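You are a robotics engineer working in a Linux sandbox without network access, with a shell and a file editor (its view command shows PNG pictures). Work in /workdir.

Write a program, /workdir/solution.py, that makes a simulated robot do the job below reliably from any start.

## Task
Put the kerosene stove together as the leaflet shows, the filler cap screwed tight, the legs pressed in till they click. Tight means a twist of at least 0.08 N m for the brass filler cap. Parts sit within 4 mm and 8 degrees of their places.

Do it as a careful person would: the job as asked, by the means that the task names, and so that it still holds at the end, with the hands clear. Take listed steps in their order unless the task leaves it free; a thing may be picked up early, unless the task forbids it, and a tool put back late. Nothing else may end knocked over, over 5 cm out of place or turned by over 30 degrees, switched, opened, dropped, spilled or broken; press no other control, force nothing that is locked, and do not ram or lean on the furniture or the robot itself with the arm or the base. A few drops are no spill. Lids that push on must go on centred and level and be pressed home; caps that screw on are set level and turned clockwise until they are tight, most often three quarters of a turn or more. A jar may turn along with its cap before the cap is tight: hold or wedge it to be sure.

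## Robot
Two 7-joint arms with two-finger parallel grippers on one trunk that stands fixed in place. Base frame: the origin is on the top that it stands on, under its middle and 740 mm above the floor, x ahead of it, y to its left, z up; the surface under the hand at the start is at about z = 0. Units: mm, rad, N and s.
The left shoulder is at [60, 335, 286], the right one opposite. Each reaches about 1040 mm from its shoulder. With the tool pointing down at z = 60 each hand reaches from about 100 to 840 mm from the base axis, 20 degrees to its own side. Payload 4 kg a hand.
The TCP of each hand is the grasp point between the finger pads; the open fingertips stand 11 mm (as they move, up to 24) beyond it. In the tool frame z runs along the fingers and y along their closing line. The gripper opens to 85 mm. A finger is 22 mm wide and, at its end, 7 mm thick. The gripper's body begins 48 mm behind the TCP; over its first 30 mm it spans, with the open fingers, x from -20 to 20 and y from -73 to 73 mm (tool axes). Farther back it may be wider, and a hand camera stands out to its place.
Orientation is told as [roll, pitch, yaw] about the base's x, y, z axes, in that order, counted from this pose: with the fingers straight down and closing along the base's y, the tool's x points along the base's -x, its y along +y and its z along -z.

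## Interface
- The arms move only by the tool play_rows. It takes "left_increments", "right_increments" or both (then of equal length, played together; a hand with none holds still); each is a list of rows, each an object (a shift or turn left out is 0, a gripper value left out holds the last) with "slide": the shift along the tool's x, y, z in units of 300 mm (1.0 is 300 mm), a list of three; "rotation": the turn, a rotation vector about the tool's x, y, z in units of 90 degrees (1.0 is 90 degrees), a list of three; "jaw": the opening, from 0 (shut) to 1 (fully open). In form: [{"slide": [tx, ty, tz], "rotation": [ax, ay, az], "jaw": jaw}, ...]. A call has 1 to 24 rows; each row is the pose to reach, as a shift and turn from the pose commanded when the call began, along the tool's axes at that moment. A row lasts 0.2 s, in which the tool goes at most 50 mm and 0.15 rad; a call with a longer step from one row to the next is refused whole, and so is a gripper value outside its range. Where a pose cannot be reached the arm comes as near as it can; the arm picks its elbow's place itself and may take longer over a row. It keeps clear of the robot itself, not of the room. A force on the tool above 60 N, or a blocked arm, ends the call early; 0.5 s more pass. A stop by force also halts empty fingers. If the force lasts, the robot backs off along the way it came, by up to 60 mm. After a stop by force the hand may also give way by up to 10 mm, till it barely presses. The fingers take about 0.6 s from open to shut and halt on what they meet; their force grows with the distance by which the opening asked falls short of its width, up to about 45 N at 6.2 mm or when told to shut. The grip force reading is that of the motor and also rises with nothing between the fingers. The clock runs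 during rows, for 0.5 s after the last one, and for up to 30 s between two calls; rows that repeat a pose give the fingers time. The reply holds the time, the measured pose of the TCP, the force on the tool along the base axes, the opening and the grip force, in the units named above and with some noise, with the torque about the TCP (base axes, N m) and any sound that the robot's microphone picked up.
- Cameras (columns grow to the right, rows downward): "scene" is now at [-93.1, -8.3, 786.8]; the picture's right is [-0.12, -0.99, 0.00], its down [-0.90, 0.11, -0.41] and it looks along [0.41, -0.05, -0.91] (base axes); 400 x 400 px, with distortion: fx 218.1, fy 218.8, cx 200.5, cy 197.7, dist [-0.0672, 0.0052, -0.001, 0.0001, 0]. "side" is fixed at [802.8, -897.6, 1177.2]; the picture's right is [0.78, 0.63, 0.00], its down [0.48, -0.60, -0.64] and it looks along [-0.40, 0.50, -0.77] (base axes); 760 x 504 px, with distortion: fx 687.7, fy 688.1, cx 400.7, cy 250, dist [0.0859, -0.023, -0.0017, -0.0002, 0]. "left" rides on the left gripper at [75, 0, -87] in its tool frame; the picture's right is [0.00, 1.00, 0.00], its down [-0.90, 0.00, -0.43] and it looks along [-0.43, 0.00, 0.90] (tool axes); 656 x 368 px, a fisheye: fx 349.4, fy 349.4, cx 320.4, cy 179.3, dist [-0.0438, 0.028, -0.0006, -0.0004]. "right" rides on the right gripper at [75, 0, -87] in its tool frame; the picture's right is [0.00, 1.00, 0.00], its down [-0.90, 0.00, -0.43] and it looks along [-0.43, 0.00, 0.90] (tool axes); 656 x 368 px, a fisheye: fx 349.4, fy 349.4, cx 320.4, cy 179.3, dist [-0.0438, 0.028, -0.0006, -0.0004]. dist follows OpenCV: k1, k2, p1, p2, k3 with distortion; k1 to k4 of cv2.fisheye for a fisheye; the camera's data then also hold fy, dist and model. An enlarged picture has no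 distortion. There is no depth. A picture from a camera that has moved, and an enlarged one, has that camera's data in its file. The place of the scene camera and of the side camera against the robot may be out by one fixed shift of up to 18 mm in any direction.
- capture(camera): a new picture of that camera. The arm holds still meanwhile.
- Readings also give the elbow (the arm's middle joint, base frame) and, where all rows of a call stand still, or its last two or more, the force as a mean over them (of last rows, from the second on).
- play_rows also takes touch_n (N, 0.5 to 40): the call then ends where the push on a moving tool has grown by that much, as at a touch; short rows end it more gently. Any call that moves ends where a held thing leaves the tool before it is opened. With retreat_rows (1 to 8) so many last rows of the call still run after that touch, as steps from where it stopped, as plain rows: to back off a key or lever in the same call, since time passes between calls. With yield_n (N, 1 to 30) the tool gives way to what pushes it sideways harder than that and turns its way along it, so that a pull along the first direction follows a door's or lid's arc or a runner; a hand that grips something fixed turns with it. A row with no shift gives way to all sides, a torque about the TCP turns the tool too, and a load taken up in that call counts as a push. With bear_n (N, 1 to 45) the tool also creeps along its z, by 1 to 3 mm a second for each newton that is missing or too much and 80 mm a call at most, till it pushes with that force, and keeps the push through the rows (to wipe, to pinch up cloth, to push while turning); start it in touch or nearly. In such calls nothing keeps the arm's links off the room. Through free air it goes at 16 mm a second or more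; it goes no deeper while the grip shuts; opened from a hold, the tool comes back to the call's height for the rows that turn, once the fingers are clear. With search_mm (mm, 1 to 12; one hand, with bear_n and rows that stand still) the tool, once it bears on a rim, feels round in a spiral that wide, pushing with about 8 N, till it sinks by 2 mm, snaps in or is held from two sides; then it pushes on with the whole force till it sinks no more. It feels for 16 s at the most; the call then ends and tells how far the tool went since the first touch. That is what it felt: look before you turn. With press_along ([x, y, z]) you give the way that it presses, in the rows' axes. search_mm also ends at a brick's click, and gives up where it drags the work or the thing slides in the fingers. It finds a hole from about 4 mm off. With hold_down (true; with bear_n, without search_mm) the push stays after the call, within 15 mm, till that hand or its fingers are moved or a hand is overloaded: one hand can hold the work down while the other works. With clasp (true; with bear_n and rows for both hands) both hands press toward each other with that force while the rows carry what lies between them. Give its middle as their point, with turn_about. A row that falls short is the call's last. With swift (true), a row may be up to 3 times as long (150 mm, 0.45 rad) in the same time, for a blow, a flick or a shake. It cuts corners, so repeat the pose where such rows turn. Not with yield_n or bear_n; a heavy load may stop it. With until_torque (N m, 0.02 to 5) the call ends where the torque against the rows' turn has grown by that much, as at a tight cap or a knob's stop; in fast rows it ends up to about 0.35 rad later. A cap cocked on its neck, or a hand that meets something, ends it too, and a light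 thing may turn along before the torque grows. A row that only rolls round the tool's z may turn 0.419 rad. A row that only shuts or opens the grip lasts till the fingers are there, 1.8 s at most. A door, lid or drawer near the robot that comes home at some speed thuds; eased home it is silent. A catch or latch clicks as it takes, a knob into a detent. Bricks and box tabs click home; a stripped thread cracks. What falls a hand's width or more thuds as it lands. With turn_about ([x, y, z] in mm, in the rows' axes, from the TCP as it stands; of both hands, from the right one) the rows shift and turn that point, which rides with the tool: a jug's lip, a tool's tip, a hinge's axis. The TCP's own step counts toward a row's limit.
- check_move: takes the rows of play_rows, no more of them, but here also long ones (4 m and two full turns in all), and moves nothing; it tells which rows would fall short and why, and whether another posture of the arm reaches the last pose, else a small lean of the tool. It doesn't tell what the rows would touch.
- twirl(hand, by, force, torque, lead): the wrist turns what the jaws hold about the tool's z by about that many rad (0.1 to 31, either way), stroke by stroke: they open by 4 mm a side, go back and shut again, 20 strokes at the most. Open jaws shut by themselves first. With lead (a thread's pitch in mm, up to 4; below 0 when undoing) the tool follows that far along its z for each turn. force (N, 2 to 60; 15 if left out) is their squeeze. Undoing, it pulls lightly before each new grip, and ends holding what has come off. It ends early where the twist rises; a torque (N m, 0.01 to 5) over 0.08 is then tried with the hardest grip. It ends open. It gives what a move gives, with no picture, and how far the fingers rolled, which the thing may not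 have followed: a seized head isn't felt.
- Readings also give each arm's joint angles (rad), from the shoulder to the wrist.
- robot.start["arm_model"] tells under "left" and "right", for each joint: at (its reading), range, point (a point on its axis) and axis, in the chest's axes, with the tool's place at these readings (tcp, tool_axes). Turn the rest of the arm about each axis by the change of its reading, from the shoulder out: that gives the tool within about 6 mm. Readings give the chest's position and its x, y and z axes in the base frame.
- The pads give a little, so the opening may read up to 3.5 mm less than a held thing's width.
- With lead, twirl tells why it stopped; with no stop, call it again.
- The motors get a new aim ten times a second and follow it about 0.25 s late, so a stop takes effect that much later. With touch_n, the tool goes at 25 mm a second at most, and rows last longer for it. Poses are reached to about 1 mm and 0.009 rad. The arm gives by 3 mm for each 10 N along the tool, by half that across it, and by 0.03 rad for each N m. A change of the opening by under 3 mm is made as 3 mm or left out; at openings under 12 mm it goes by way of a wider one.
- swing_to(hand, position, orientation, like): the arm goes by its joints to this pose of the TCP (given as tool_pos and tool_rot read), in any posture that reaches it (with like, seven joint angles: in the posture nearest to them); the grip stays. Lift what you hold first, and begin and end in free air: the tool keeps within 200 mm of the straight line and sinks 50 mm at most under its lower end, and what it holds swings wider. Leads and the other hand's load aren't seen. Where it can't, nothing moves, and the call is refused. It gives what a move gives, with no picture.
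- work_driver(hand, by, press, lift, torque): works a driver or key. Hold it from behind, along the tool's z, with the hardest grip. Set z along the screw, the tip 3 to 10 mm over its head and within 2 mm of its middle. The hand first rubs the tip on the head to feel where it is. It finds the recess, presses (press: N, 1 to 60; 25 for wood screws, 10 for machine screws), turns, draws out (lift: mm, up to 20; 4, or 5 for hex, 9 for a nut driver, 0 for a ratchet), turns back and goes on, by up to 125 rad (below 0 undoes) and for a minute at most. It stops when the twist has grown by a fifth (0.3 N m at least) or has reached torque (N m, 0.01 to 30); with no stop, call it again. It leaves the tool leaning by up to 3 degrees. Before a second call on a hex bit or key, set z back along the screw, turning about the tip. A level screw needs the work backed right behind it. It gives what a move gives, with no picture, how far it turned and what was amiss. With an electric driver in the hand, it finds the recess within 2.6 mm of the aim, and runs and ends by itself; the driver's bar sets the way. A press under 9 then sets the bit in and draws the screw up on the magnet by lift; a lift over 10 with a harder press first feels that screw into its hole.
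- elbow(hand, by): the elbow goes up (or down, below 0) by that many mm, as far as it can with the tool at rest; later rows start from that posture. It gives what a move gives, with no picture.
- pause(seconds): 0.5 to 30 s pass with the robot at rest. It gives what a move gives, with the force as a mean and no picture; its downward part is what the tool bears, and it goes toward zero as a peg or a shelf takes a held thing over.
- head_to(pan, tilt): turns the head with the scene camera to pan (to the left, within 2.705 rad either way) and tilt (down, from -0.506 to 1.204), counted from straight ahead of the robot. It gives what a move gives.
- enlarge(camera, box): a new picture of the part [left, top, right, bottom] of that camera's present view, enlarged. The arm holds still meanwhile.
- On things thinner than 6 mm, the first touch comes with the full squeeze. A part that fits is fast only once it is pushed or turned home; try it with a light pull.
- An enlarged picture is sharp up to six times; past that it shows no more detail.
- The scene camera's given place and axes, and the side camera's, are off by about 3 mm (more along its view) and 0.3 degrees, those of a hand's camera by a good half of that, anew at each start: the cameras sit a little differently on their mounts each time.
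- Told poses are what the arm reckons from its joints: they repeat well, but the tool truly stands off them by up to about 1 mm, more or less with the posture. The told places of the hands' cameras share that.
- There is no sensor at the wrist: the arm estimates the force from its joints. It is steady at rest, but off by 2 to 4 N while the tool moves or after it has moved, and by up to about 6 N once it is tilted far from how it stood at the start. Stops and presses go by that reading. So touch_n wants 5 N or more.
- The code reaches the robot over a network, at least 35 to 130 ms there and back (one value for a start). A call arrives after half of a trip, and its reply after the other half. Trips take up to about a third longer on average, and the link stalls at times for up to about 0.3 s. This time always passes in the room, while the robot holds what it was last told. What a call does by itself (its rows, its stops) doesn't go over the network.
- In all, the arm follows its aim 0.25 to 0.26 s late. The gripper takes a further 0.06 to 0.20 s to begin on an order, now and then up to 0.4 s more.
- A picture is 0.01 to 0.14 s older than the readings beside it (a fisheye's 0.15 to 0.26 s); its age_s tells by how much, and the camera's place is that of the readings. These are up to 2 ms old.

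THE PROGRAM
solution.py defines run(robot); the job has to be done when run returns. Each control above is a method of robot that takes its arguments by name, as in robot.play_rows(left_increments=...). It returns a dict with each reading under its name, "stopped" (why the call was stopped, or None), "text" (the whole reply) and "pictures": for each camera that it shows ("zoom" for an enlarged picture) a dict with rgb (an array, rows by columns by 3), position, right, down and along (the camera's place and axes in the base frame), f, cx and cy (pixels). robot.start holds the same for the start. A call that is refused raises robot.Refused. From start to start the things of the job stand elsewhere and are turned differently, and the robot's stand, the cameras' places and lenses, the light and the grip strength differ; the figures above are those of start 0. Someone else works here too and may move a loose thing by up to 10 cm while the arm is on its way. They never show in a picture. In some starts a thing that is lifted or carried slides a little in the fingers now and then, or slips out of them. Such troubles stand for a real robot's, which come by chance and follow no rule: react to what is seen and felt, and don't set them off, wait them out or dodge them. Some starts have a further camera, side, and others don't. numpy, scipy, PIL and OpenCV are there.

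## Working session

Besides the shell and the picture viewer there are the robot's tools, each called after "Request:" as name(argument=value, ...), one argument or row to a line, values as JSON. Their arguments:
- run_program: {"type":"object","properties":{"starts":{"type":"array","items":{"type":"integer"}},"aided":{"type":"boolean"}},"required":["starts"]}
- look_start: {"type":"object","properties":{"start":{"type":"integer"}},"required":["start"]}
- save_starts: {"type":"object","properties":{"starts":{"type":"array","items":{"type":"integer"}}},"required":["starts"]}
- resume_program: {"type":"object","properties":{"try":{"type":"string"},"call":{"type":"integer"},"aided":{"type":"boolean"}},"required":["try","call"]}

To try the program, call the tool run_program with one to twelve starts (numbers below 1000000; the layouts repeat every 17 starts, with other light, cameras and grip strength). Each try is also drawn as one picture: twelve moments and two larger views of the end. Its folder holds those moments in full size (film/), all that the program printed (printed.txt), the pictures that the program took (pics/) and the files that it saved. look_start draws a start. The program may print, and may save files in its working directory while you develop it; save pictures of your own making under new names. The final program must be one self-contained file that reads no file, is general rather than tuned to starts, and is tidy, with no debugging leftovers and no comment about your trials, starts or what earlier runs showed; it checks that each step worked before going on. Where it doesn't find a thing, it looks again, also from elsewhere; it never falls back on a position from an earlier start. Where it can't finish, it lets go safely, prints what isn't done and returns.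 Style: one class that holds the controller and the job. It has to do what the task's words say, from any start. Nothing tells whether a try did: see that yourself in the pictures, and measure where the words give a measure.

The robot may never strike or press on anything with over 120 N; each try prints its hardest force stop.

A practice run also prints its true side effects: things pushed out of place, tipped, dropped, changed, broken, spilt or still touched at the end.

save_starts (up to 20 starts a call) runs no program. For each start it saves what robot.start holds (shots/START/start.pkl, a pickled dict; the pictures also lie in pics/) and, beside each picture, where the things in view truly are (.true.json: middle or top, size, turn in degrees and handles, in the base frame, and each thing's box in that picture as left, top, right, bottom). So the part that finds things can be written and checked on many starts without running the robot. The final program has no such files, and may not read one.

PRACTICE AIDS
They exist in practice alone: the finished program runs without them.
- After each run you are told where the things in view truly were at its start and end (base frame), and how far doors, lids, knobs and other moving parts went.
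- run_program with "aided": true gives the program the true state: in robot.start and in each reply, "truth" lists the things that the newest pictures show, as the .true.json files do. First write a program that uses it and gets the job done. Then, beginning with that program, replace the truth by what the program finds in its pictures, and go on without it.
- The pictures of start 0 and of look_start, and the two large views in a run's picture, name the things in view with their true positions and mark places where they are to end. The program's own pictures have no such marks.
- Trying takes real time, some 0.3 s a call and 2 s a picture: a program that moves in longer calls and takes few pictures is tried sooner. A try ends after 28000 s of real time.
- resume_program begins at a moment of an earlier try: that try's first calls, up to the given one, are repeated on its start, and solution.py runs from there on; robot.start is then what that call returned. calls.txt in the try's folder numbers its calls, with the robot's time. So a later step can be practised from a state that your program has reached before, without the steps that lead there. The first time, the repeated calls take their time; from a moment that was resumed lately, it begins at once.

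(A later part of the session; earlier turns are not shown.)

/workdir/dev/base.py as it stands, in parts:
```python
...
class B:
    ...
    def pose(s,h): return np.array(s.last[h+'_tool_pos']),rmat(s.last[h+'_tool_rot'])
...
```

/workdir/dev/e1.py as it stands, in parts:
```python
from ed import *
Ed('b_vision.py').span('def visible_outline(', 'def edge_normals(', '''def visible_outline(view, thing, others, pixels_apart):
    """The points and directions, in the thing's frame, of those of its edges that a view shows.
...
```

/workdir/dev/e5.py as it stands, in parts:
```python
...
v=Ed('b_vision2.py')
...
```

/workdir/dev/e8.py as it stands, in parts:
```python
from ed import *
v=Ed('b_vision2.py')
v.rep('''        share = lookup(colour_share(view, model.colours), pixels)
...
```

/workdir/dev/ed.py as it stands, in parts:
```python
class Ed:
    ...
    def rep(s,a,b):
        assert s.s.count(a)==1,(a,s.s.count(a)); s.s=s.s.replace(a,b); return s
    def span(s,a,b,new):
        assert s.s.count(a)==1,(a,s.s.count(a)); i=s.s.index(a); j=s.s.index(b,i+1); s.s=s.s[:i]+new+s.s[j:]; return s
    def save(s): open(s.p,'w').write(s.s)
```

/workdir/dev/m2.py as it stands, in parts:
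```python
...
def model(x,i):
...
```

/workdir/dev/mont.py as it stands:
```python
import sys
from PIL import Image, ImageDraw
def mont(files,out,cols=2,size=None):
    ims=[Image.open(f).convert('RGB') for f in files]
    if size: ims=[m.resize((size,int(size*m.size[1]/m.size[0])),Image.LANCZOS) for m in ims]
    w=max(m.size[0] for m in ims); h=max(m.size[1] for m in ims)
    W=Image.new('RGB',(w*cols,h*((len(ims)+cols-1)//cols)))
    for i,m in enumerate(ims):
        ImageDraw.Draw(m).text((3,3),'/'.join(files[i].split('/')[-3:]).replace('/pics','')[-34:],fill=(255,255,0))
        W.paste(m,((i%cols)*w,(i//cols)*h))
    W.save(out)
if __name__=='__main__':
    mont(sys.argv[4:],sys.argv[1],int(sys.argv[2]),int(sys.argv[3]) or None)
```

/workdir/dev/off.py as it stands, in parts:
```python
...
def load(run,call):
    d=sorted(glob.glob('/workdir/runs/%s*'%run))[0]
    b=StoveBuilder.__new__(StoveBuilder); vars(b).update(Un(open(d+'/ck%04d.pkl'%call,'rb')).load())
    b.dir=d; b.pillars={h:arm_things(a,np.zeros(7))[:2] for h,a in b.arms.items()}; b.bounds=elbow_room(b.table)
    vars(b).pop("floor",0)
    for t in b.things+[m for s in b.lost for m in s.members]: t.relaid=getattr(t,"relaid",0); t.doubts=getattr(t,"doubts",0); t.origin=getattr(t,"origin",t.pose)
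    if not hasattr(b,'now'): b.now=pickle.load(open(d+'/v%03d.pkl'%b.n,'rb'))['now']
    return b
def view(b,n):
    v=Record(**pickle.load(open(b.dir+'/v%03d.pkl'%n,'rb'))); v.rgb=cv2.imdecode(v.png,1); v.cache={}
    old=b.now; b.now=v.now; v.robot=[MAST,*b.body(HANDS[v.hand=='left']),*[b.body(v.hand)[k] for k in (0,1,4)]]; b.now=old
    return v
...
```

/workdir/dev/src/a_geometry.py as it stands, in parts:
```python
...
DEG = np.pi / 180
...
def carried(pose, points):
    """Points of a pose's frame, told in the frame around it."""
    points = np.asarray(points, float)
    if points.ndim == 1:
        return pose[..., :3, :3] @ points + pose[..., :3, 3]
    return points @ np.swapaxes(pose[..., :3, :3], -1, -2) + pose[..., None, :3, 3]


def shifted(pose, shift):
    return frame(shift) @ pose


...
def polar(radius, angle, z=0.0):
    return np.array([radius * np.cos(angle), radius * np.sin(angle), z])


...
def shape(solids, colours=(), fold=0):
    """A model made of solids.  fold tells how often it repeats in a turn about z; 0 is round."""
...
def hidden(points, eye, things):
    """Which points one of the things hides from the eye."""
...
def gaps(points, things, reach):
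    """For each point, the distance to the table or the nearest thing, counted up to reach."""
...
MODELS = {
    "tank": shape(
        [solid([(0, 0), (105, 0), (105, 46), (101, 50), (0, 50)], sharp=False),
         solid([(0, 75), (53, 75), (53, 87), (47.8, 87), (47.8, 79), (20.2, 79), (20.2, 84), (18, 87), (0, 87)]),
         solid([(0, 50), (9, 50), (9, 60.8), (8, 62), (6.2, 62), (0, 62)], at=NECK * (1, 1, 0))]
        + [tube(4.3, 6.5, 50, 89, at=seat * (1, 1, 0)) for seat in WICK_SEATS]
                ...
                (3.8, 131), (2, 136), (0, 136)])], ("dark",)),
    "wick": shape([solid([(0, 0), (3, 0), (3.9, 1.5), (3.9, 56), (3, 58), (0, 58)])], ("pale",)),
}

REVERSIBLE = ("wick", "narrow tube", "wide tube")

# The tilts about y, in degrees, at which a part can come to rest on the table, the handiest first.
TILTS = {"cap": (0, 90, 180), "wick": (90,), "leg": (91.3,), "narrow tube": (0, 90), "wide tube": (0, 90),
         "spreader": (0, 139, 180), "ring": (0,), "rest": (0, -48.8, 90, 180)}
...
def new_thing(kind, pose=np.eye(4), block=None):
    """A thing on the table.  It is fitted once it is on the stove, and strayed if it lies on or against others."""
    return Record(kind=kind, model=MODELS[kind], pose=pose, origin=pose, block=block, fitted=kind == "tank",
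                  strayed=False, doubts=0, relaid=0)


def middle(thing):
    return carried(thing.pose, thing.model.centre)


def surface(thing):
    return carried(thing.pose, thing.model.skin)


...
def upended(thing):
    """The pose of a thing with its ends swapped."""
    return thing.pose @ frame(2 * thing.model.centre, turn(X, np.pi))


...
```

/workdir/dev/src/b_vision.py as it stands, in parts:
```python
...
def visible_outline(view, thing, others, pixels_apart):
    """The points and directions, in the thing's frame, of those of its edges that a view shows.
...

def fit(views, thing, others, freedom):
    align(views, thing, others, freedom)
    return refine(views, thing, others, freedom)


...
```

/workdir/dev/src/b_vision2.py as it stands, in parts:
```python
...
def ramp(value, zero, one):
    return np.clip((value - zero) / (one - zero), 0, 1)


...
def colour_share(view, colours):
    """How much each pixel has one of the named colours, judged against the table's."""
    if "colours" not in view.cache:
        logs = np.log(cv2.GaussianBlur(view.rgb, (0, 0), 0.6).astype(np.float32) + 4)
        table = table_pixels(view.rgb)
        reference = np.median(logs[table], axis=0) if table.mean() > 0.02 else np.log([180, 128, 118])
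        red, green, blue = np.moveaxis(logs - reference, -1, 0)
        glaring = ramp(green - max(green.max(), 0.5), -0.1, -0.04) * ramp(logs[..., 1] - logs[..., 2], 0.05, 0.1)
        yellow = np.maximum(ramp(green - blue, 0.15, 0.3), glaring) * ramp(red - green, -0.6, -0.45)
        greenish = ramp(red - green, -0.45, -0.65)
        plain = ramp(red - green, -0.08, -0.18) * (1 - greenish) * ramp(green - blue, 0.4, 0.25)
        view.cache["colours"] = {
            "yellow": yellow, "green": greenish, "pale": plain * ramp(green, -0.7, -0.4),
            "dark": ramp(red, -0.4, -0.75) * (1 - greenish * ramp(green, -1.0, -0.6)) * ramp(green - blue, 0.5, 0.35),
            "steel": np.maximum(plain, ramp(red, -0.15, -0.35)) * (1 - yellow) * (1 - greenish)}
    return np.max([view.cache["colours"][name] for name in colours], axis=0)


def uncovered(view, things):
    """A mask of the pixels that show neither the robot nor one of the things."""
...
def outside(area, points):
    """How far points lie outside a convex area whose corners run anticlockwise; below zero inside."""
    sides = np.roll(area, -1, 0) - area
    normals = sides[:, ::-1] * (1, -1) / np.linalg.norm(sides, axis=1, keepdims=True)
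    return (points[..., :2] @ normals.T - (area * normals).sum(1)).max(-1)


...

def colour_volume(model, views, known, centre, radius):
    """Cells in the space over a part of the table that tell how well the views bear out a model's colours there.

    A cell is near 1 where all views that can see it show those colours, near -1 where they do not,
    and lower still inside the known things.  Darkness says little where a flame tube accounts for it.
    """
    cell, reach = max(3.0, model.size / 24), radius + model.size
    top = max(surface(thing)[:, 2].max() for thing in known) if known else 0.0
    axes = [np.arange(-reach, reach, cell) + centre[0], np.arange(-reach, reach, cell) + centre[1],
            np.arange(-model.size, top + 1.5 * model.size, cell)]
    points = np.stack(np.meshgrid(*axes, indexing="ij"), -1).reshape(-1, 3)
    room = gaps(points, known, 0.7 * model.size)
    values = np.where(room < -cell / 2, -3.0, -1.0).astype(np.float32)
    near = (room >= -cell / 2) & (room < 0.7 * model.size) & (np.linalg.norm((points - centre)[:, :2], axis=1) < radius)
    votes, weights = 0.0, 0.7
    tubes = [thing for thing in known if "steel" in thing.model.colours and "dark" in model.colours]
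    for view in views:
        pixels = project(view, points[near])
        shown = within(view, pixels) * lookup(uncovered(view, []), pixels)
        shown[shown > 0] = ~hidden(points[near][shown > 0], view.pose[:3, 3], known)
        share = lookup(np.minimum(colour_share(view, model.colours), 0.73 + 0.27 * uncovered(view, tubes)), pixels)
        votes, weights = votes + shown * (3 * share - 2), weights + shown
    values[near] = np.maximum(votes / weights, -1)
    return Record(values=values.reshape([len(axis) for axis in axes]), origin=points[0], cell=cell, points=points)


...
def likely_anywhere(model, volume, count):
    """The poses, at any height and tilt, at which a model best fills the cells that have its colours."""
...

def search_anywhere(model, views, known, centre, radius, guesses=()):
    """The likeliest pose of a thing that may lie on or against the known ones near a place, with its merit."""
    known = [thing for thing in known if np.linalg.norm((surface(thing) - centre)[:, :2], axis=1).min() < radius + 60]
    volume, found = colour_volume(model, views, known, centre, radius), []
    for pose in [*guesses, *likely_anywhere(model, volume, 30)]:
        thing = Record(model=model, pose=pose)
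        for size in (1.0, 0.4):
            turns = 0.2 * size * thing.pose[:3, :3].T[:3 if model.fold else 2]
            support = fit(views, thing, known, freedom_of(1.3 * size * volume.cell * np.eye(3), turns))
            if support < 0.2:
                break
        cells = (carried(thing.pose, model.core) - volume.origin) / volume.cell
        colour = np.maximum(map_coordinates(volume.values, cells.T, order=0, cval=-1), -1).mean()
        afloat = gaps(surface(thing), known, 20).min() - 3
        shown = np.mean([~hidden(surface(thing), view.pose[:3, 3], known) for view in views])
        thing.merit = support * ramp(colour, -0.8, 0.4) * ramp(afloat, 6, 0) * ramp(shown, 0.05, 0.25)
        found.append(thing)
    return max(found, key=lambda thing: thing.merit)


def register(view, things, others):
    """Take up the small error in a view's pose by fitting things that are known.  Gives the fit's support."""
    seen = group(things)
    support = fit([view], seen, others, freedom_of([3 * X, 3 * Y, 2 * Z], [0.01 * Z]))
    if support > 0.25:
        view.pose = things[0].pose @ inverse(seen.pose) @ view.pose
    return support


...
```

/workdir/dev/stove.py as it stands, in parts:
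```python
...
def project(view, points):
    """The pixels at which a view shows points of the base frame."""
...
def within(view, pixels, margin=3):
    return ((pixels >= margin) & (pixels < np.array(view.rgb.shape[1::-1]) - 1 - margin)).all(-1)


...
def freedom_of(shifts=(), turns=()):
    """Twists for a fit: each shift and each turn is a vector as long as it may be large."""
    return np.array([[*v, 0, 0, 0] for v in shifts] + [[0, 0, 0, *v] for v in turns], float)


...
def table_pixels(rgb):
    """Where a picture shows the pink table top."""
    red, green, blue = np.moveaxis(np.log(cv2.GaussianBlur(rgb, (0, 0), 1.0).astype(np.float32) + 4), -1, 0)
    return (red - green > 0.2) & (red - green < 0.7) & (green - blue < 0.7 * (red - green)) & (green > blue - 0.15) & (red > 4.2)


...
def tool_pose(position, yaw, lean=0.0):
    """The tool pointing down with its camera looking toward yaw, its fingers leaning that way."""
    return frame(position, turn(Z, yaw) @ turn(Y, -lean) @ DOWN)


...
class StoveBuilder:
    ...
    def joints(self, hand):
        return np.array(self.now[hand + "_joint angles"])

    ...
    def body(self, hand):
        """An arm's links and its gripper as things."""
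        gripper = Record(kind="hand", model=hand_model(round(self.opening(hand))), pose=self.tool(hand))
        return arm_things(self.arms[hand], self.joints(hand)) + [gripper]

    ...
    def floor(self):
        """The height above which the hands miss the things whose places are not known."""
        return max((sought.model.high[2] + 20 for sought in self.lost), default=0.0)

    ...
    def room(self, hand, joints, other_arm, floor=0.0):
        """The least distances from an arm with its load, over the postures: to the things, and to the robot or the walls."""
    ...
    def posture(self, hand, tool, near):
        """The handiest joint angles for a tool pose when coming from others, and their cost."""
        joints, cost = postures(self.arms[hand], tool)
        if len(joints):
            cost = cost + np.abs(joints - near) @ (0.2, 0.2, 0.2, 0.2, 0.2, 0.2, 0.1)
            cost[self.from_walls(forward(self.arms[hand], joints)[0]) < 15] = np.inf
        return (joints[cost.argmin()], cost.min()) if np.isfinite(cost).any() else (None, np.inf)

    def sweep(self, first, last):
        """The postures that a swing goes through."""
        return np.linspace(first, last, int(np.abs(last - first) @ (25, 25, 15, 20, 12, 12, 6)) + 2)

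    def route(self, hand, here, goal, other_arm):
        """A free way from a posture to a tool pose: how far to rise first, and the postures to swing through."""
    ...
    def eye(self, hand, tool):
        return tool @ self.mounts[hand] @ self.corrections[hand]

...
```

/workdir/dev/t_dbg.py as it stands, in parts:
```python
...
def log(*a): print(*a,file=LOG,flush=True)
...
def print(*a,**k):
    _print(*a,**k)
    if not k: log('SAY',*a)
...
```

View /tmp/m.png

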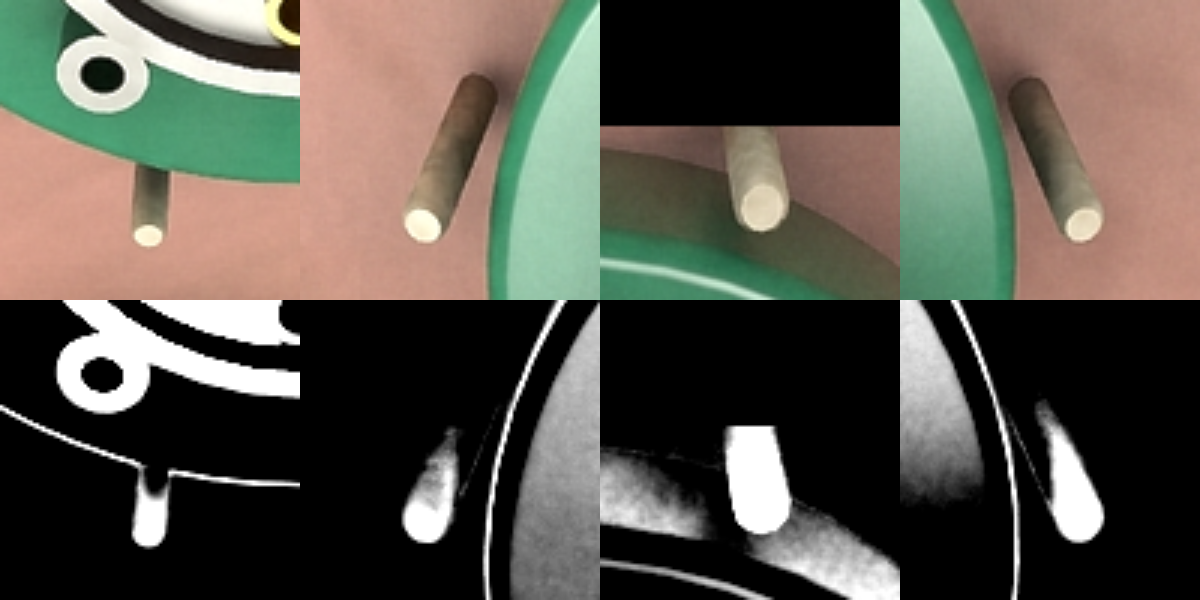

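```bash
cd /workdir/dev; cat > x12.py <<'E'
from off import *
b=load('028_start20',219)
def rel(v):
    logs=np.log(cv2.GaussianBlur(v.rgb,(0,0),0.6).astype(np.float32)+4); table=table_pixels(v.rgb)
    return (logs-np.median(logs[table],axis=0)) if table.mean()>0.02 else None
for d in sorted(glob.glob('/workdir/runs/02[5-8]_*')):
    b.dir=d; acc={'wick':[],'tray':[],'leg':[],'leaf':[],'top':[]}
    for n in range(20,70):
        try: v=view(b,n)
        except Exception: continue
        r=rel(v)
        if r is None or v.fisheye is not None: continue
        known=[new_thing(k,p) for k,p in v.things]; eye=v.pose[:3,3]
        for t in known:
            if t.kind in('wick','leg') and middle(t)[2]<(40 if t.kind=='wick' else 80):
                c=carried(t.pose,np.linspace((0,0,27),(0,0,55),8)); w=eye-c; w-=np.outer(w@t.pose[:3,2],t.pose[:3,2]); pts=c+w/np.linalg.norm(w,axis=1,keepdims=True)*(4.5 if t.kind=='wick' else 7); key=t.kind
                sets=[(key,pts)]
            elif t.kind=='tank':
                sets=[('tray',carried(t.pose,[polar(r_,a,87.5) for r_ in (5,12,50.3) for a in range(6)])),('top',carried(t.pose,[polar(r_,a+.5,50.5) for r_ in (65,92) for a in range(6)]))]
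            else: continue
            for key,pts in sets:
                px=project(v,pts); ok=within(v,px); ok[ok]=~hidden(pts[ok],eye,known+v.robot)
                acc[key]+=[r[int(y),int(x)] for x,y in px[ok]]
    s=d[-11:]
    for k,a in acc.items():
        if len(a)>10:
            a=np.array(a); s+=' | %s g-b %s r-g %s g %s'%(k,np.percentile(a[:,1]-a[:,2],[10,50,90]).round(2),np.percentile(a[:,0]-a[:,1],[10,90]).round(2),np.percentile(a[:,1],[10,90]).round(1)) if k in('wick','tray') else ''
    print(s,flush=True)
E
timeout 500 python3 x12.py
```

```text
025_start12 | wick g-b [0.11 0.17 0.23] r-g [-0.16 -0.09] g [-0.5  0.1] | tray g-b [-0.1  -0.09 -0.07] r-g [-0.3  -0.27] g [-0.5  0.5]
025_start14 | wick g-b [0.12 0.2  0.29] r-g [-0.11 -0.04] g [-0.6  0.1] | tray g-b [-0.09 -0.08 -0.07] r-g [-0.29 -0.26] g [-0.4  0.4]
025_start15 | wick g-b [0.14 0.18 0.3 ] r-g [-0.11 -0.05] g [-0.6  0. ] | tray g-b [-0.11 -0.1  -0.08] r-g [-0.31 -0.27] g [-0.2  0.5]
025_start16 | wick g-b [0.18 0.26 0.35] r-g [-0.14 -0.09] g [-0.3  0.4] | tray g-b [-0.12 -0.11 -0.09] r-g [-0.33 -0.28] g [-0.2  0.5]
/025_start4 | wick g-b [0.06 0.14 0.28] r-g [-0.22 -0.09] g [-0.5  0.2] | tray g-b [-0.12 -0.09 -0.04] r-g [-0.34 -0.27] g [-0.1  0.6]
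/025_start8 | wick g-b [0.12 0.18 0.28] r-g [-0.16 -0.06] g [-0.5  0.1] | tray g-b [-0.13 -0.11 -0.09] r-g [-0.32 -0.28] g [-0.3  0.5]
026_start12 | wick g-b [0.11 0.16 0.24] r-g [-0.16 -0.1 ] g [-0.6  0.1] | tray g-b [-0.11 -0.1  -0.08] r-g [-0.3  -0.28] g [-0.6  0.5]
026_start14 | wick g-b [0.11 0.18 0.25] r-g [-0.14 -0.04] g [-0.5  0.1] | tray g-b [-0.1  -0.09 -0.07] r-g [-0.3  -0.26] g [-0.6  0.4]
/026_start4 | wick g-b [0.13 0.23 0.31] r-g [-0.22 -0.07] g [-0.3  0.2] | tray g-b [-0.12 -0.09 -0.07] r-g [-0.34 -0.28] g [-0.2  0.6]
/026_start8 | wick g-b [0.11 0.18 0.24] r-g [-0.15 -0.04] g [-0.4  0.1] | tray g-b [-0.12 -0.1  -0.08] r-g [-0.32 -0.28] g [-0.2  0.4]
/027_start4
028_start17 | wick g-b [0.07 0.13 0.22] r-g [-0.26 -0.16] g [-0.3  0.1] | tray g-b [-0.11 -0.09 -0.08] r-g [-0.33 -0.26] g [-0.4  0.4]
028_start18 | wick g-b [0.14 0.2  0.28] r-g [-0.1 -0. ] g [-0.5  0.2] | tray g-b [-0.11 -0.1  -0.08] r-g [-0.32 -0.28] g [-0.2  0.7]
028_start19 | wick g-b [0.08 0.14 0.21] r-g [-0.19 -0.1 ] g [-0.2  0.3] | tray g-b [-0.13 -0.12 -0.1 ] r-g [-0.34 -0.28] g [-0.3  0.3]
028_start20 | wick g-b [0.09 0.15 0.2 ] r-g [-0.19 -0.07] g [-0.6 -0. ] | tray g-b [-0.13 -0.09 -0.07] r-g [-0.32 -0.27] g [-0.1  0.5]
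028_start21 | tray g-b [-0.11 -0.1   0.01] r-g [-0.29 -0.27] g [-1.   0.4]
028_start22 | wick g-b [0.13 0.2  0.28] r-g [-0.17 -0.04] g [-0.5  0.2] | tray g-b [-0.13 -0.11 -0.09] r-g [-0.32 -0.28] g [-0.2  0.7]
```

```bash
cd /workdir/runs/028_start20; grep -n -v "^  \|^PLAN\|^search" log.txt | cut -c1-200 | sed -n '28,75p'; grep -n "cannot get out" log.txt | head -3
```

```text
514:CHECKPOINT 402 step 5 wick try 1 clock 873.6
553:RELEASED wick [500.04 -62.57  50.48] [ -0.11   0.48 179.37]
557:TRUTH [('stiff wick', [501.0, -63.0, 79.0], 15.0, 0)] mine [500.8  -62.48  79.29]
558:CHECKPOINT 431 step 6 wick try 1 clock 923.5
568:SAY the wick cannot be reached
571:CHECKPOINT 433 step 6 wick try 2 clock 937.6
578:SAY a place cannot be looked at
604:SAY a place cannot be looked at
628:ANYWHERE wick [93, 94, 95, 96] merit 0.18 [449.4  -82.45  85.39] axis [-0.97  0.24  0.02] 8.3s
629:SAY a place cannot be looked at
630:SAY the wick cannot be found
633:CHECKPOINT 493 step 6 wick try 3 clock 1085.5
645:SAY no wick is where one seemed to be
649:SAY no wick is where one seemed to be
650:SAY a place cannot be looked at
666:SAY no wick is where one seemed to be
680:SAY a place cannot be looked at
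681:SAY a place cannot be looked at
725:ANYWHERE wick [114, 115, 116, 117] merit 0.17 [472.18 -83.75  84.48] axis [-0.76 -0.64 -0.1 ] 8.2s
735:ANYWHERE wick [118, 119, 120, 121] merit 0.29 [1022.34  403.89   16.05] axis [-0.79  0.02  0.62] 8.5s
744:ANYWHERE wick [122, 123, 124, 125] merit 0.40 [892.86 327.71  30.44] axis [ 0.25 -0.41 -0.88] 9.2s
753:SAY the wick is not where it was
756:CHECKPOINT 617 step 6 wick try 4 clock 1352.0
760:SAY a place cannot be looked at
765:SAY a place cannot be looked at
776:ANYWHERE wick [130, 131, 132, 133] merit 0.44 [837.39 306.51 199.38] axis [-0.33  0.62  0.71] 11.4s
810:SAY no wick is where one seemed to be
814:SAY no wick is where one seemed to be
830:SAY the wick is not where it was
833:CHECKPOINT 693 step 6 wick try 5 clock 1534.5
838:SAY a place cannot be looked at
849:ANYWHERE wick [150, 151, 152, 153] merit 0.31 [849.99 318.27  70.26] axis [ 0.03 -0.05 -1.  ] 11.3s
853:SAY a place cannot be looked at
868:SAY no wick is where one seemed to be
873:SAY a place cannot be looked at
904:ANYWHERE wick [164, 165, 166, 167] merit 0.18 [472.25 -39.95  86.77] axis [-0.83  0.56  0.03] 8.7s
913:ANYWHERE wick [168, 169, 170, 171] merit 0.61 [1180.22 -285.37   20.35] axis [ 0.65  0.16 -0.74] 8.1s
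923:SAY the wick cannot be reached
926:CHECKPOINT 780 step 6 wick try 6 clock 1757.2
930:SAY a place cannot be looked at
935:SAY a place cannot be looked at
944:SAY a place cannot be looked at
954:SAY no wick is where one seemed to be
958:SAY no wick is where one seemed to be
969:SAY a place cannot be looked at
970:SAY a place cannot be looked at
987:SAY no wick is where one seemed to be
996:SAY no wick is where one seemed to be
1009:SAY the left arm cannot get out of the way
1010:SAY the left arm cannot get out of the way
1011:SAY the left arm cannot get out of the way
```

```bash
cd /workdir/runs/028_start20; sed -n 996,1016p log.txt | cut -c1-220; cd /workdir/dev; python3 - <<'E'
from off import *
b=load('028_start20',780); print(b.table, b.things[0].pose)
E
python3 mont.py /tmp/m.png 3 520 /workdir/runs/028_start20/o168.jpg /workdir/runs/028_start20/o130.jpg /workdir/runs/028_start20/o122.jpg
```

```text
SAY no wick is where one seemed to be
  #844 1898.3 swing r [137.7, -47.2, 394.0] [-0.101, 0.148, -1.833] F [-0.2, 0.0, 0.3] w 50.0  [1.161, -0.154, -0.007, 1.735, -0.124, 1.429, 0.159] 
  #845 1900.9 swing r [423.6, -167.1, 375.7] [0.0, 0.0, 3.142] F [-0.8, -0.3, 0.7] w 50.0  [0.44, 0.201, 0.026, 1.41, -0.005, 1.531, -0.412] 
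  #846 1904.5 swing r [693.0, -261.5, 337.0] [-0.002, 0.696, 3.14] F [0.7, -0.7, 0.5] w 50.0  [0.152, 0.349, 0.0, 1.569, 0.187, 0.539, -0.279] 
  view 188 right zoom 1.0
search wick  [(0.1, 0.21, 0.97, [1093.0, -201.0, 4.0]), (0.09, 0.18, 0.97, [1097.0, -201.0, 4.0]), (0.09, 0.36, 0.68, [1103.0, -220.0, 4.0])]
  #849 1908.5 swing r [412.4, -260.7, 370.1] [0.0, 0.351, -3.136] F [2.3, -1.4, 0.9] w 50.0  [0.199, -0.133, -0.058, 1.838, 0.089, 1.098, -0.281] 
  view 189 right zoom 1.0
search wick  [(0.05, 0.17, 0.53, [225.0, 399.0, 4.0]), (0.05, 0.16, 0.78, [210.0, 401.0, 4.0]), (0.03, 0.12, 0.78, [191.0, 402.0, 4.0])]
  #852 1917.6 swing r [844.7, -215.4, 221.3] [-0.002, -0.701, -0.52] F [1.5, -2.0, 2.1] w 50.0  [0.325, 0.951, -0.03, 0.853, 0.677, 0.951, 1.991] 
  view 190 right zoom 1.0
search wick  [(0.27, 0.38, 1.0, [1099.0, -247.0, 4.0]), (0.26, 0.38, 1.0, [1098.0, -246.0, 4.0]), (0.25, 0.38, 1.0, [1100.0, -247.0, 4.0])]
SAY a place cannot be looked at
SAY the left arm cannot get out of the way
SAY the left arm cannot get out of the way
SAY the left arm cannot get out of the way
SAY a place cannot be looked at
SAY a place cannot be looked at
SAY the left arm cannot get out of the way
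SAY the left arm cannot get out of the way
SAY the left arm cannot get out of the way
[[-153.79 -454.2 ]
 [1108.55 -460.91]
 [1113.16  405.6 ]
 [-149.18  412.31]] [[ -0.    -1.     0.   735.46]
 [  1.    -0.     0.   222.67]
 [  0.     0.     1.     0.  ]
 [  0.     0.     0.     1.  ]]
```

View /tmp/m.png

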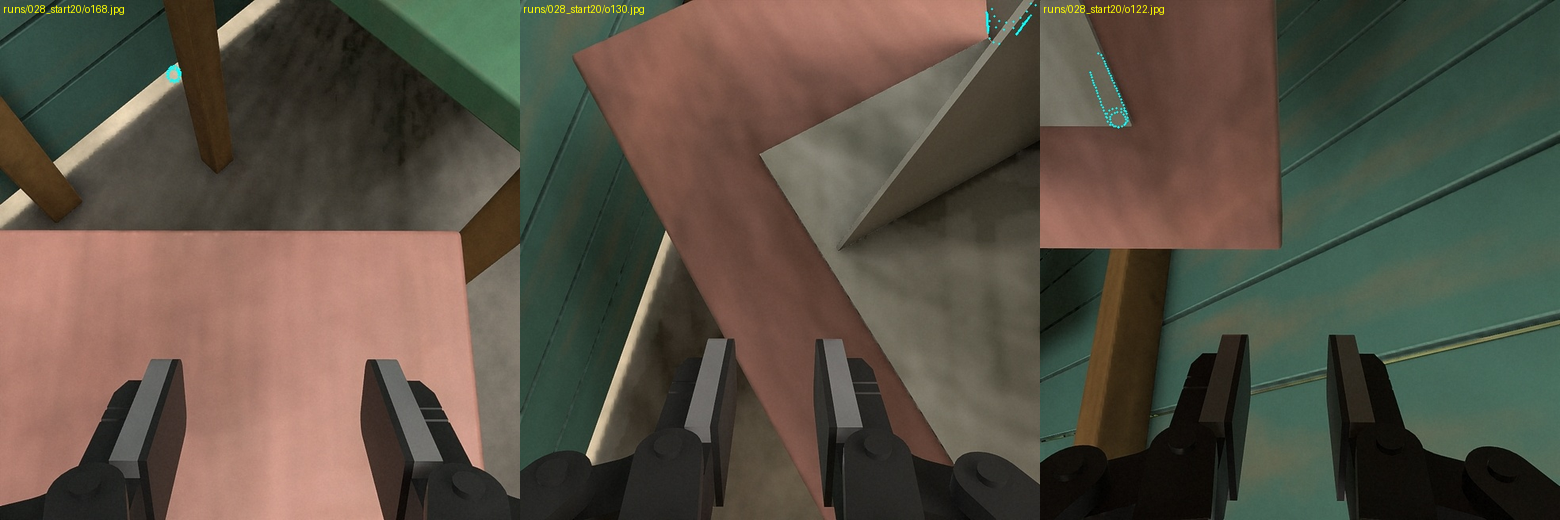

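```bash
cd /workdir/runs/028_start20; head -1009 log.txt | grep " l \[" | tail -4 | cut -c1-200; sed -n '1016,$p' log.txt | grep -c "cannot get out"; sed -n '1016,$p' log.txt | grep " l \[" | head -3 | cut -c1-200; cd /workdir/dev; cat > x10.py <<'E'
from off import *
b=load('028_start20',780); v=view(b,190); b.now=v.now; b.things=[t for t in b.things]
print(b.tool('left')[:3,3],b.joints('left'),b.tool('right')[:3,3])
hand='left'; other_arm=b.body('right')
print(b.room(hand,b.joints(hand),other_arm), b.room(hand,b.joints(hand),b.pillars['right']))
sh=b.arms[hand].points[1]
for bearing in (0,45,90):
  for yaw in range(0,360,90):
    tool=tool_pose(sh+polar(300,bearing*DEG,105),yaw*DEG)
    print(bearing,yaw,b.route(hand,b.joints(hand),tool,other_arm) is not None,b.route(hand,b.joints(hand),tool,b.pillars['right']) is not None)
start=b.tool(hand)
for rise in range(0,200,30):
    j=b.posture(hand,shifted(start,rise*Z),b.joints(hand))[0]
    print(rise,j, None if j is None else b.room(hand,b.sweep(b.joints(hand),j),other_arm))
E
python3 x10.py
```

```text
  #828 1860.0 swing l [165.7, 34.3, 404.2] [0.059, 0.167, 2.096] F [0.9, 0.6, 0.2] w 21.5  [1.082, -0.127, -0.089, 1.681, -0.051, 1.414, -0.117] 
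  #829 1863.0 swing l [-37.2, 118.0, 396.8] [0.0, 0.351, 1.049] F [0.3, 0.1, 0.7] w 21.5  [1.946, -0.457, 0.016, 1.951, -0.051, 1.3, 0.168] 
  #830 1863.8 play_ l [-36.7, 117.9, 369.6] [0.002, 0.351, 1.051] F [0.7, 0.2, 0.6] w 21.5   
  #841 1893.1 swing l [-74.0, 306.6, 132.6] [0.003, 0.696, -2.096] F [-0.1, -0.2, 0.1] w 21.5  [1.998, 0.552, -0.595, 2.283, -0.03, 1.014, 2.644] 
1
  #855 1949.9 play_ l [-74.1, 306.6, 132.5] [0.003, 0.696, -2.096] F [-0.1, 0.0, -0.1] w 26.8   
  #856 1952.8 play_ l [-74.8, 306.8, 192.7] [0.002, 0.695, -2.096] F [-0.3, 1.0, -0.7] w 26.8 {'touch_n': 15}  
  #862 1994.8 swing l [212.6, 189.2, 369.8] [-0.003, 0.349, 3.14] F [0.2, 0.5, 0.2] w 26.8  [1.93, -0.461, 0.34, 2.021, 0.497, 1.581, -1.623] 
[-74.1 306.6 132.6] [ 2.    0.55 -0.59  2.28 -0.03  1.01  2.64] [ 844.6 -215.5  221.5]
[60.   29.58] [60.   29.58]
0 0 False False
0 90 False False
0 180 False False
0 270 False False
45 0 False False
45 90 False False
45 180 False False
45 270 False False
90 0 False False
90 90 False False
90 180 False False
90 270 False False
0 [ 2.05  0.53 -0.52  2.28 -0.06  1.02  2.7 ] [60.   29.28]
30 [ 1.99  0.45 -0.59  2.25 -0.08  1.13  2.68] [60.   29.28]
60 [ 1.91  0.39 -0.68  2.21 -0.1   1.24  2.67] [60.   29.28]
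90 [ 1.82  0.33 -0.78  2.17 -0.11  1.35  2.66] [60.   29.28]
120 [ 1.7   0.28 -0.9   2.11 -0.12  1.46  2.64] [60.   29.28]
150 [ 1.58  0.25 -1.03  2.05 -0.13  1.57  2.63] [60.   29.23]
180 [ 2.44  0.08  0.    2.01 -0.22  1.72  2.84] [60.   28.24]
```

```bash
cd /workdir/dev; cat >> x10.py <<'E'
print('floor',b.floor())
here=b.joints(hand); goal=tool_pose(sh+polar(300,45*DEG,105),np.pi)
for height in np.arange(min(start[2,3],goal[2,3]),420,30):
    rise=max(0,height-start[2,3]); s0=here if rise<1 else b.posture(hand,shifted(start,rise*Z),here)[0]
    s1=b.posture(hand,goal,s0)[0]
    print(height,s0,s1,b.room(hand,b.sweep(here,s0),other_arm),b.room(hand,b.sweep(s0,s1),other_arm,b.floor()))
E
python3 x10.py | tail -12
```

```text
90 0 False False
90 90 False False
90 180 False False
90 270 False False
0 [ 2.05  0.53 -0.52  2.28 -0.06  1.02  2.7 ] [60.   29.28]
30 [ 1.99  0.45 -0.59  2.25 -0.08  1.13  2.68] [60.   29.28]
60 [ 1.91  0.39 -0.68  2.21 -0.1   1.24  2.67] [60.   29.28]
90 [ 1.82  0.33 -0.78  2.17 -0.11  1.35  2.66] [60.   29.28]
120 [ 1.7   0.28 -0.9   2.11 -0.12  1.46  2.64] [60.   29.28]
150 [ 1.58  0.25 -1.03  2.05 -0.13  1.57  2.63] [60.   29.23]
180 [ 2.44  0.08  0.    2.01 -0.22  1.72  2.84] [60.   28.24]
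floor 78.0Traceback (most recent call last):
  File "/workdir/dev/x10.py", line 20, in <module>
    print(height,s0,s1,b.room(hand,b.sweep(here,s0),other_arm),b.room(hand,b.sweep(s0,s1),other_arm,b.floor()))
                                                                           ~~~~~~~^^^^^^^
  File "/workdir/dev/stove.py", line 1190, in sweep
    return np.linspace(first, last, int(np.abs(last - first) @ (25, 25, 15, 20, 12, 12, 6)) + 2)
                                               ~~~~~^~~~~~~
TypeError: unsupported operand type(s) for -: 'NoneType' and 'float'
```

```bash
cd /workdir/dev; cat > x10.py <<'E'
from off import *
b=load('028_start20',780); v=view(b,190); b.now=v.now
hand='left'; other_arm=b.body('right'); sh=b.arms[hand].points[1]; start=b.tool(hand); here=b.joints(hand)
print(sh,b.bounds)
for bearing in (0,45,90):
    goal=tool_pose(sh+polar(340,bearing*DEG,105),np.pi); print(goal[:3,3])
    for height in np.arange(min(start[2,3],goal[2,3]),420,60):
        rise=max(0,height-start[2,3]); s0=here if rise<1 else b.posture(hand,shifted(start,rise*Z),here)[0]
        s1=b.posture(hand,goal,s0)[0]
        print(height,s0,s1,s1 is not None and (b.room(hand,b.sweep(here,s0),other_arm),b.room(hand,b.sweep(s0,s1),other_arm,b.floor())))
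E
python3 x10.py
```

```text
[ 60.2  335.42 285.8 ] [[-352.25 -163.14]
 [-153.79 -454.2 ]
 [ 135.14 -655.74]
 [ 817.49 -659.37]
 [1108.55 -460.91]
 [1310.09 -171.98]
 [1311.61  114.54]
 [1113.16  405.6 ]
 [ 824.22  607.13]
 [ 141.87  610.76]
 [-149.18  412.31]
 [-350.72  123.37]]
[400.2  335.42 390.8 ]
132.6 [ 2.    0.55 -0.59  2.28 -0.03  1.01  2.64] [-0.02  0.06  0.    1.53  0.    1.55  0.02] (array([60.  , 29.58]), array([ 28.66, -71.57]))
192.6 [ 1.91  0.39 -0.68  2.21 -0.1   1.24  2.67] [-0.02  0.06  0.    1.53  0.    1.55  0.02] (array([60.  , 29.28]), array([ 60.  , -62.85]))
252.6 [ 1.7   0.28 -0.9   2.11 -0.12  1.46  2.64] [-0.02  0.06  0.    1.53  0.    1.55  0.02] (array([60.  , 29.28]), array([ 60.  , -54.08]))
312.6 [ 2.44  0.08  0.    2.01 -0.22  1.72  2.84] [-0.02  0.06  0.    1.53  0.    1.55  0.02] (array([60.  , 28.24]), array([ 60.  , -38.47]))
372.6 [ 2.44  0.01  0.    1.87 -0.23  1.92  2.79] [-0.02  0.06  0.    1.53  0.    1.55  0.02] (array([60.  , 24.63]), array([ 60.  , -30.18]))
[300.61 575.84 390.8 ]
132.6 [ 2.    0.55 -0.59  2.28 -0.03  1.01  2.64] None False
192.6 [ 1.91  0.39 -0.68  2.21 -0.1   1.24  2.67] None False
252.6 [ 1.7   0.28 -0.9   2.11 -0.12  1.46  2.64] None False
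312.6 [ 2.44  0.08  0.    2.01 -0.22  1.72  2.84] None False
372.6 [ 2.44  0.01  0.    1.87 -0.23  1.92  2.79] None False
[ 60.2  675.42 390.8 ]
132.6 [ 2.    0.55 -0.59  2.28 -0.03  1.01  2.64] None False
192.6 [ 1.91  0.39 -0.68  2.21 -0.1   1.24  2.67] None False
252.6 [ 1.7   0.28 -0.9   2.11 -0.12  1.46  2.64] None False
312.6 [ 2.44  0.08  0.    2.01 -0.22  1.72  2.84] None False
372.6 [ 2.44  0.01  0.    1.87 -0.23  1.92  2.79] None False
```

```bash
cd /workdir/dev; cp -r src src_028; python3 - <<'E'
from ed import Ed
Ed('a_geometry.py').rep('(3, 58), (0, 58)])], ("pale",)),','(3, 58), (0, 58)])], ("cream",)),').save()
(Ed('b_vision.py').rep('''def fit(views, thing, others, freedom):
''','''def evidence(views, thing, others):
    """How much speaks for a fitted thing: each edge that the views bear out counts for it, each other against it."""
    return (thing.support - 0.4) * sum(len(visible_outline(view, thing, others, 5)[0]) for view in views)


def fit(views, thing, others, freedom):
''').save())
(Ed('b_vision2.py').rep('''        view.cache["colours"] = {
            "yellow": yellow, "green": greenish, "pale": plain * ramp(green, -0.7, -0.4),
''','''        warm = np.maximum(ramp(green - blue, 0.0, 0.08), glaring) * ramp(green - blue, 0.5, 0.38)
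        view.cache["colours"] = {
            "yellow": yellow, "green": greenish, "pale": plain * ramp(green, -0.7, -0.4),
            "cream": warm * ramp(red - green, 0.08, -0.02) * ramp(red - green, -0.45, -0.33),
''').save())
E
./build.sh t_dbg.py t_a.py; grep -H "search wick ZOOM\|ANYWHERE wick" /workdir/runs/02[0-7]*/log.txt | cut -c1-170 | head -30; cat > x10.py <<'E'
from off import *
b=load('028_start20',219); ims=[]
for n in (40,43,44,42,62,130,168,38):
    v=view(b,n); sh=colour_share(v,('cream',))
    s=380/max(v.rgb.shape)
    im=np.zeros((760,380,3),np.uint8)
    a=cv2.resize(v.rgb[...,::-1],None,fx=s,fy=s,interpolation=cv2.INTER_AREA); im[:a.shape[0],:a.shape[1]]=a
    a=cv2.resize((sh*255).astype(np.uint8),None,fx=s,fy=s,interpolation=cv2.INTER_AREA); im[380:380+a.shape[0],:a.shape[1]]=a[...,None]
    ims.append(im)
cv2.imwrite('/tmp/m.png',np.vstack([np.hstack(ims[:4]),np.hstack(ims[4:])]))
E
python3 x10.py
```

```text
/workdir/runs/024_start4/log.txt:ANYWHERE wick [80, 81, 82, 83] merit 0.40 [325.11 392.05  29.25] axis [-0.41 -0.08  0.91] 3.8s
```

View /tmp/m.png

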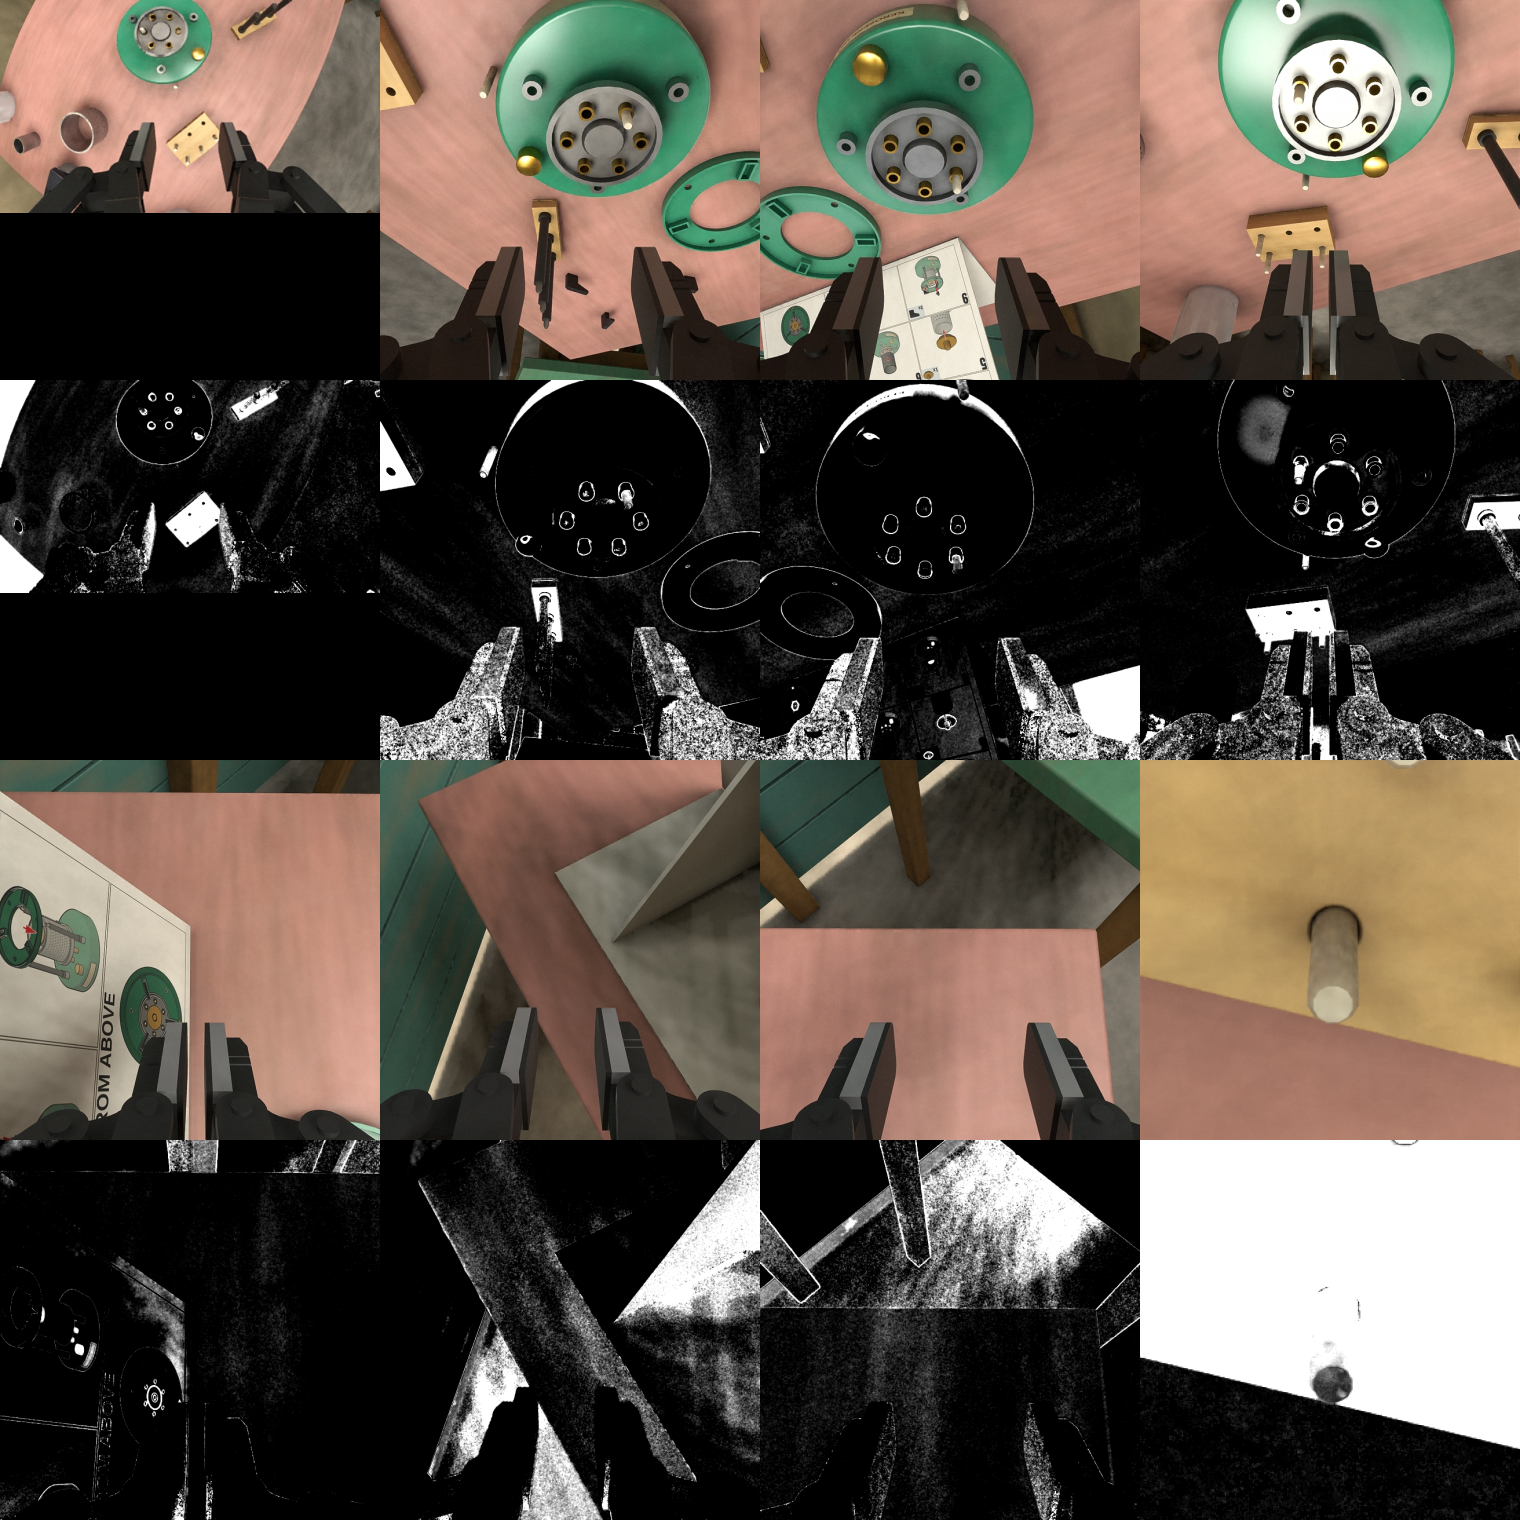

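```bash
cd /workdir/dev; python3 - <<'E'
from ed import Ed
(Ed('b_vision2.py').rep('''        warm = np.maximum(ramp(green - blue, 0.0, 0.08), glaring) * ramp(green - blue, 0.5, 0.38)
        view.cache["colours"] = {
            "yellow": yellow, "green": greenish, "pale": plain * ramp(green, -0.7, -0.4),
            "cream": warm * ramp(red - green, 0.08, -0.02) * ramp(red - green, -0.45, -0.33),
''','''        pale = plain * ramp(green, -0.7, -0.4)
        shaded = ramp(green - blue, 0.04, 0.1) * ramp(green - blue, 0.45, 0.35) * ramp(green, 0.05, -0.1)
        view.cache["colours"] = {
            "yellow": yellow, "green": greenish, "pale": pale,
            "cream": np.maximum(pale * np.maximum(ramp(green - blue, -0.07, -0.02), glaring),
                                shaded * ramp(red - green, 0.08, 0.0)) * ramp(red - green, -0.5, -0.38),
''')
.rep('''def colour_volume(model, views, known, centre, radius):
    """Cells in the space over a part of the table that tell how well the views bear out a model's colours there.

    A cell is near 1 where all views that can see it show those colours, near -1 where they do not,
    and lower still inside the known things.  Darkness says little where a flame tube accounts for it.
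''','''def colour_volume(model, views, known, table, centre, radius):
    """Cells in the space over a part of the table that tell how well the views bear out a model's colours there.

    A cell is near 1 where all views that can see it show those colours, near -1 where they do not,
    and lower still inside the known things.  A colour says little where a known thing accounts for it.
''')
.rep('''    near = (room >= -cell / 2) & (room < 0.7 * model.size) & (np.linalg.norm((points - centre)[:, :2], axis=1) < radius)
''','''    near = (room >= -cell / 2) & (room < 0.7 * model.size) & (outside(table, points) < -10)
    near &= np.linalg.norm((points - centre)[:, :2], axis=1) < radius
''')
.rep('''    tubes = [thing for thing in known if "steel" in thing.model.colours and "dark" in model.colours]
''','''    alike = [thing for thing in known if any(thing.kind in MISTAKABLE.get(colour, ()) for colour in model.colours)]
''')
.rep('uncovered(view, tubes)','uncovered(view, alike)')
.span('def search_anywhere(','def register(','''def search_anywhere(model, views, known, table, centre, radius, guesses=()):
    """The likeliest pose of a thing that may lie on or against the known ones near a place, with its merit."""
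    known = [thing for thing in known if np.linalg.norm((surface(thing) - centre)[:, :2], axis=1).min() < radius + 60]
    volume = colour_volume(model, views, known, table, centre, radius)

    def fitted(pose):
        thing = Record(model=model, pose=pose)
        for size in (1.0, 0.4):
            turns = 0.2 * size * thing.pose[:3, :3].T[:3 if model.fold else 2]
            thing.support = fit(views, thing, known, freedom_of(1.3 * size * volume.cell * np.eye(3), turns))
            if thing.support < 0.2:
                break
        cells = (carried(thing.pose, model.core) - volume.origin) / volume.cell
        colour = np.maximum(map_coordinates(volume.values, cells.T, order=0, cval=-1), -1).mean()
        afloat = gaps(surface(thing), known, 20).min() - 3
        shown = np.mean([~hidden(surface(thing), view.pose[:3, 3], known) for view in views])
        thing.merit = thing.support * ramp(colour, -0.8, 0.4) * ramp(afloat, 6, 0) * ramp(shown, 0.05, 0.25)
        return thing

    best = max(map(fitted, [*guesses, *likely_anywhere(model, volume, 30)]), key=lambda thing: thing.merit)
    twin = fitted(upended(best))
    if model is MODELS["cap"] and twin.merit > 0.7 * best.merit:
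        return max(best, twin, key=lambda thing: evidence(views, thing, known))
    return best


''').save())
(Ed('a_geometry.py').rep('''REVERSIBLE = ("wick", "narrow tube", "wide tube")
''','''REVERSIBLE = ("wick", "narrow tube", "wide tube")
MISTAKABLE = {"dark": ("narrow tube", "wide tube"), "cream": ("leaflet", "wick block", "leg block"),
              "yellow": ("wick block", "leg block")}
''').save())
E
cat ed.py; sed -n '/^def search_anywhere/,/^def core_shown/p' src/b_vision2.py | tail -18
```

```text
class Ed:
    def __init__(s,p): s.p='/workdir/dev/src/'+p; s.s=open(s.p).read()
    def rep(s,a,b):
        assert s.s.count(a)==1,(a,s.s.count(a)); s.s=s.s.replace(a,b); return s
    def span(s,a,b,new):
        assert s.s.count(a)==1,(a,s.s.count(a)); i=s.s.index(a); j=s.s.index(b,i+1); s.s=s.s[:i]+new+s.s[j:]; return s
    def save(s): open(s.p,'w').write(s.s)

    best = max(map(fitted, [*guesses, *likely_anywhere(model, volume, 30)]), key=lambda thing: thing.merit)
    twin = fitted(upended(best))
    if model is MODELS["cap"] and twin.merit > 0.7 * best.merit:
        return max(best, twin, key=lambda thing: evidence(views, thing, known))
    return best


def register(view, things, others):
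    """Take up the small error in a view's pose by fitting things that are known.  Gives the fit's support."""
    seen = group(things)
    support = fit([view], seen, others, freedom_of([3 * X, 3 * Y, 2 * Z], [0.01 * Z]))
    if support > 0.25:
        view.pose = things[0].pose @ inverse(seen.pose) @ view.pose
    return support


def core_shown(view, mask, thing):
```

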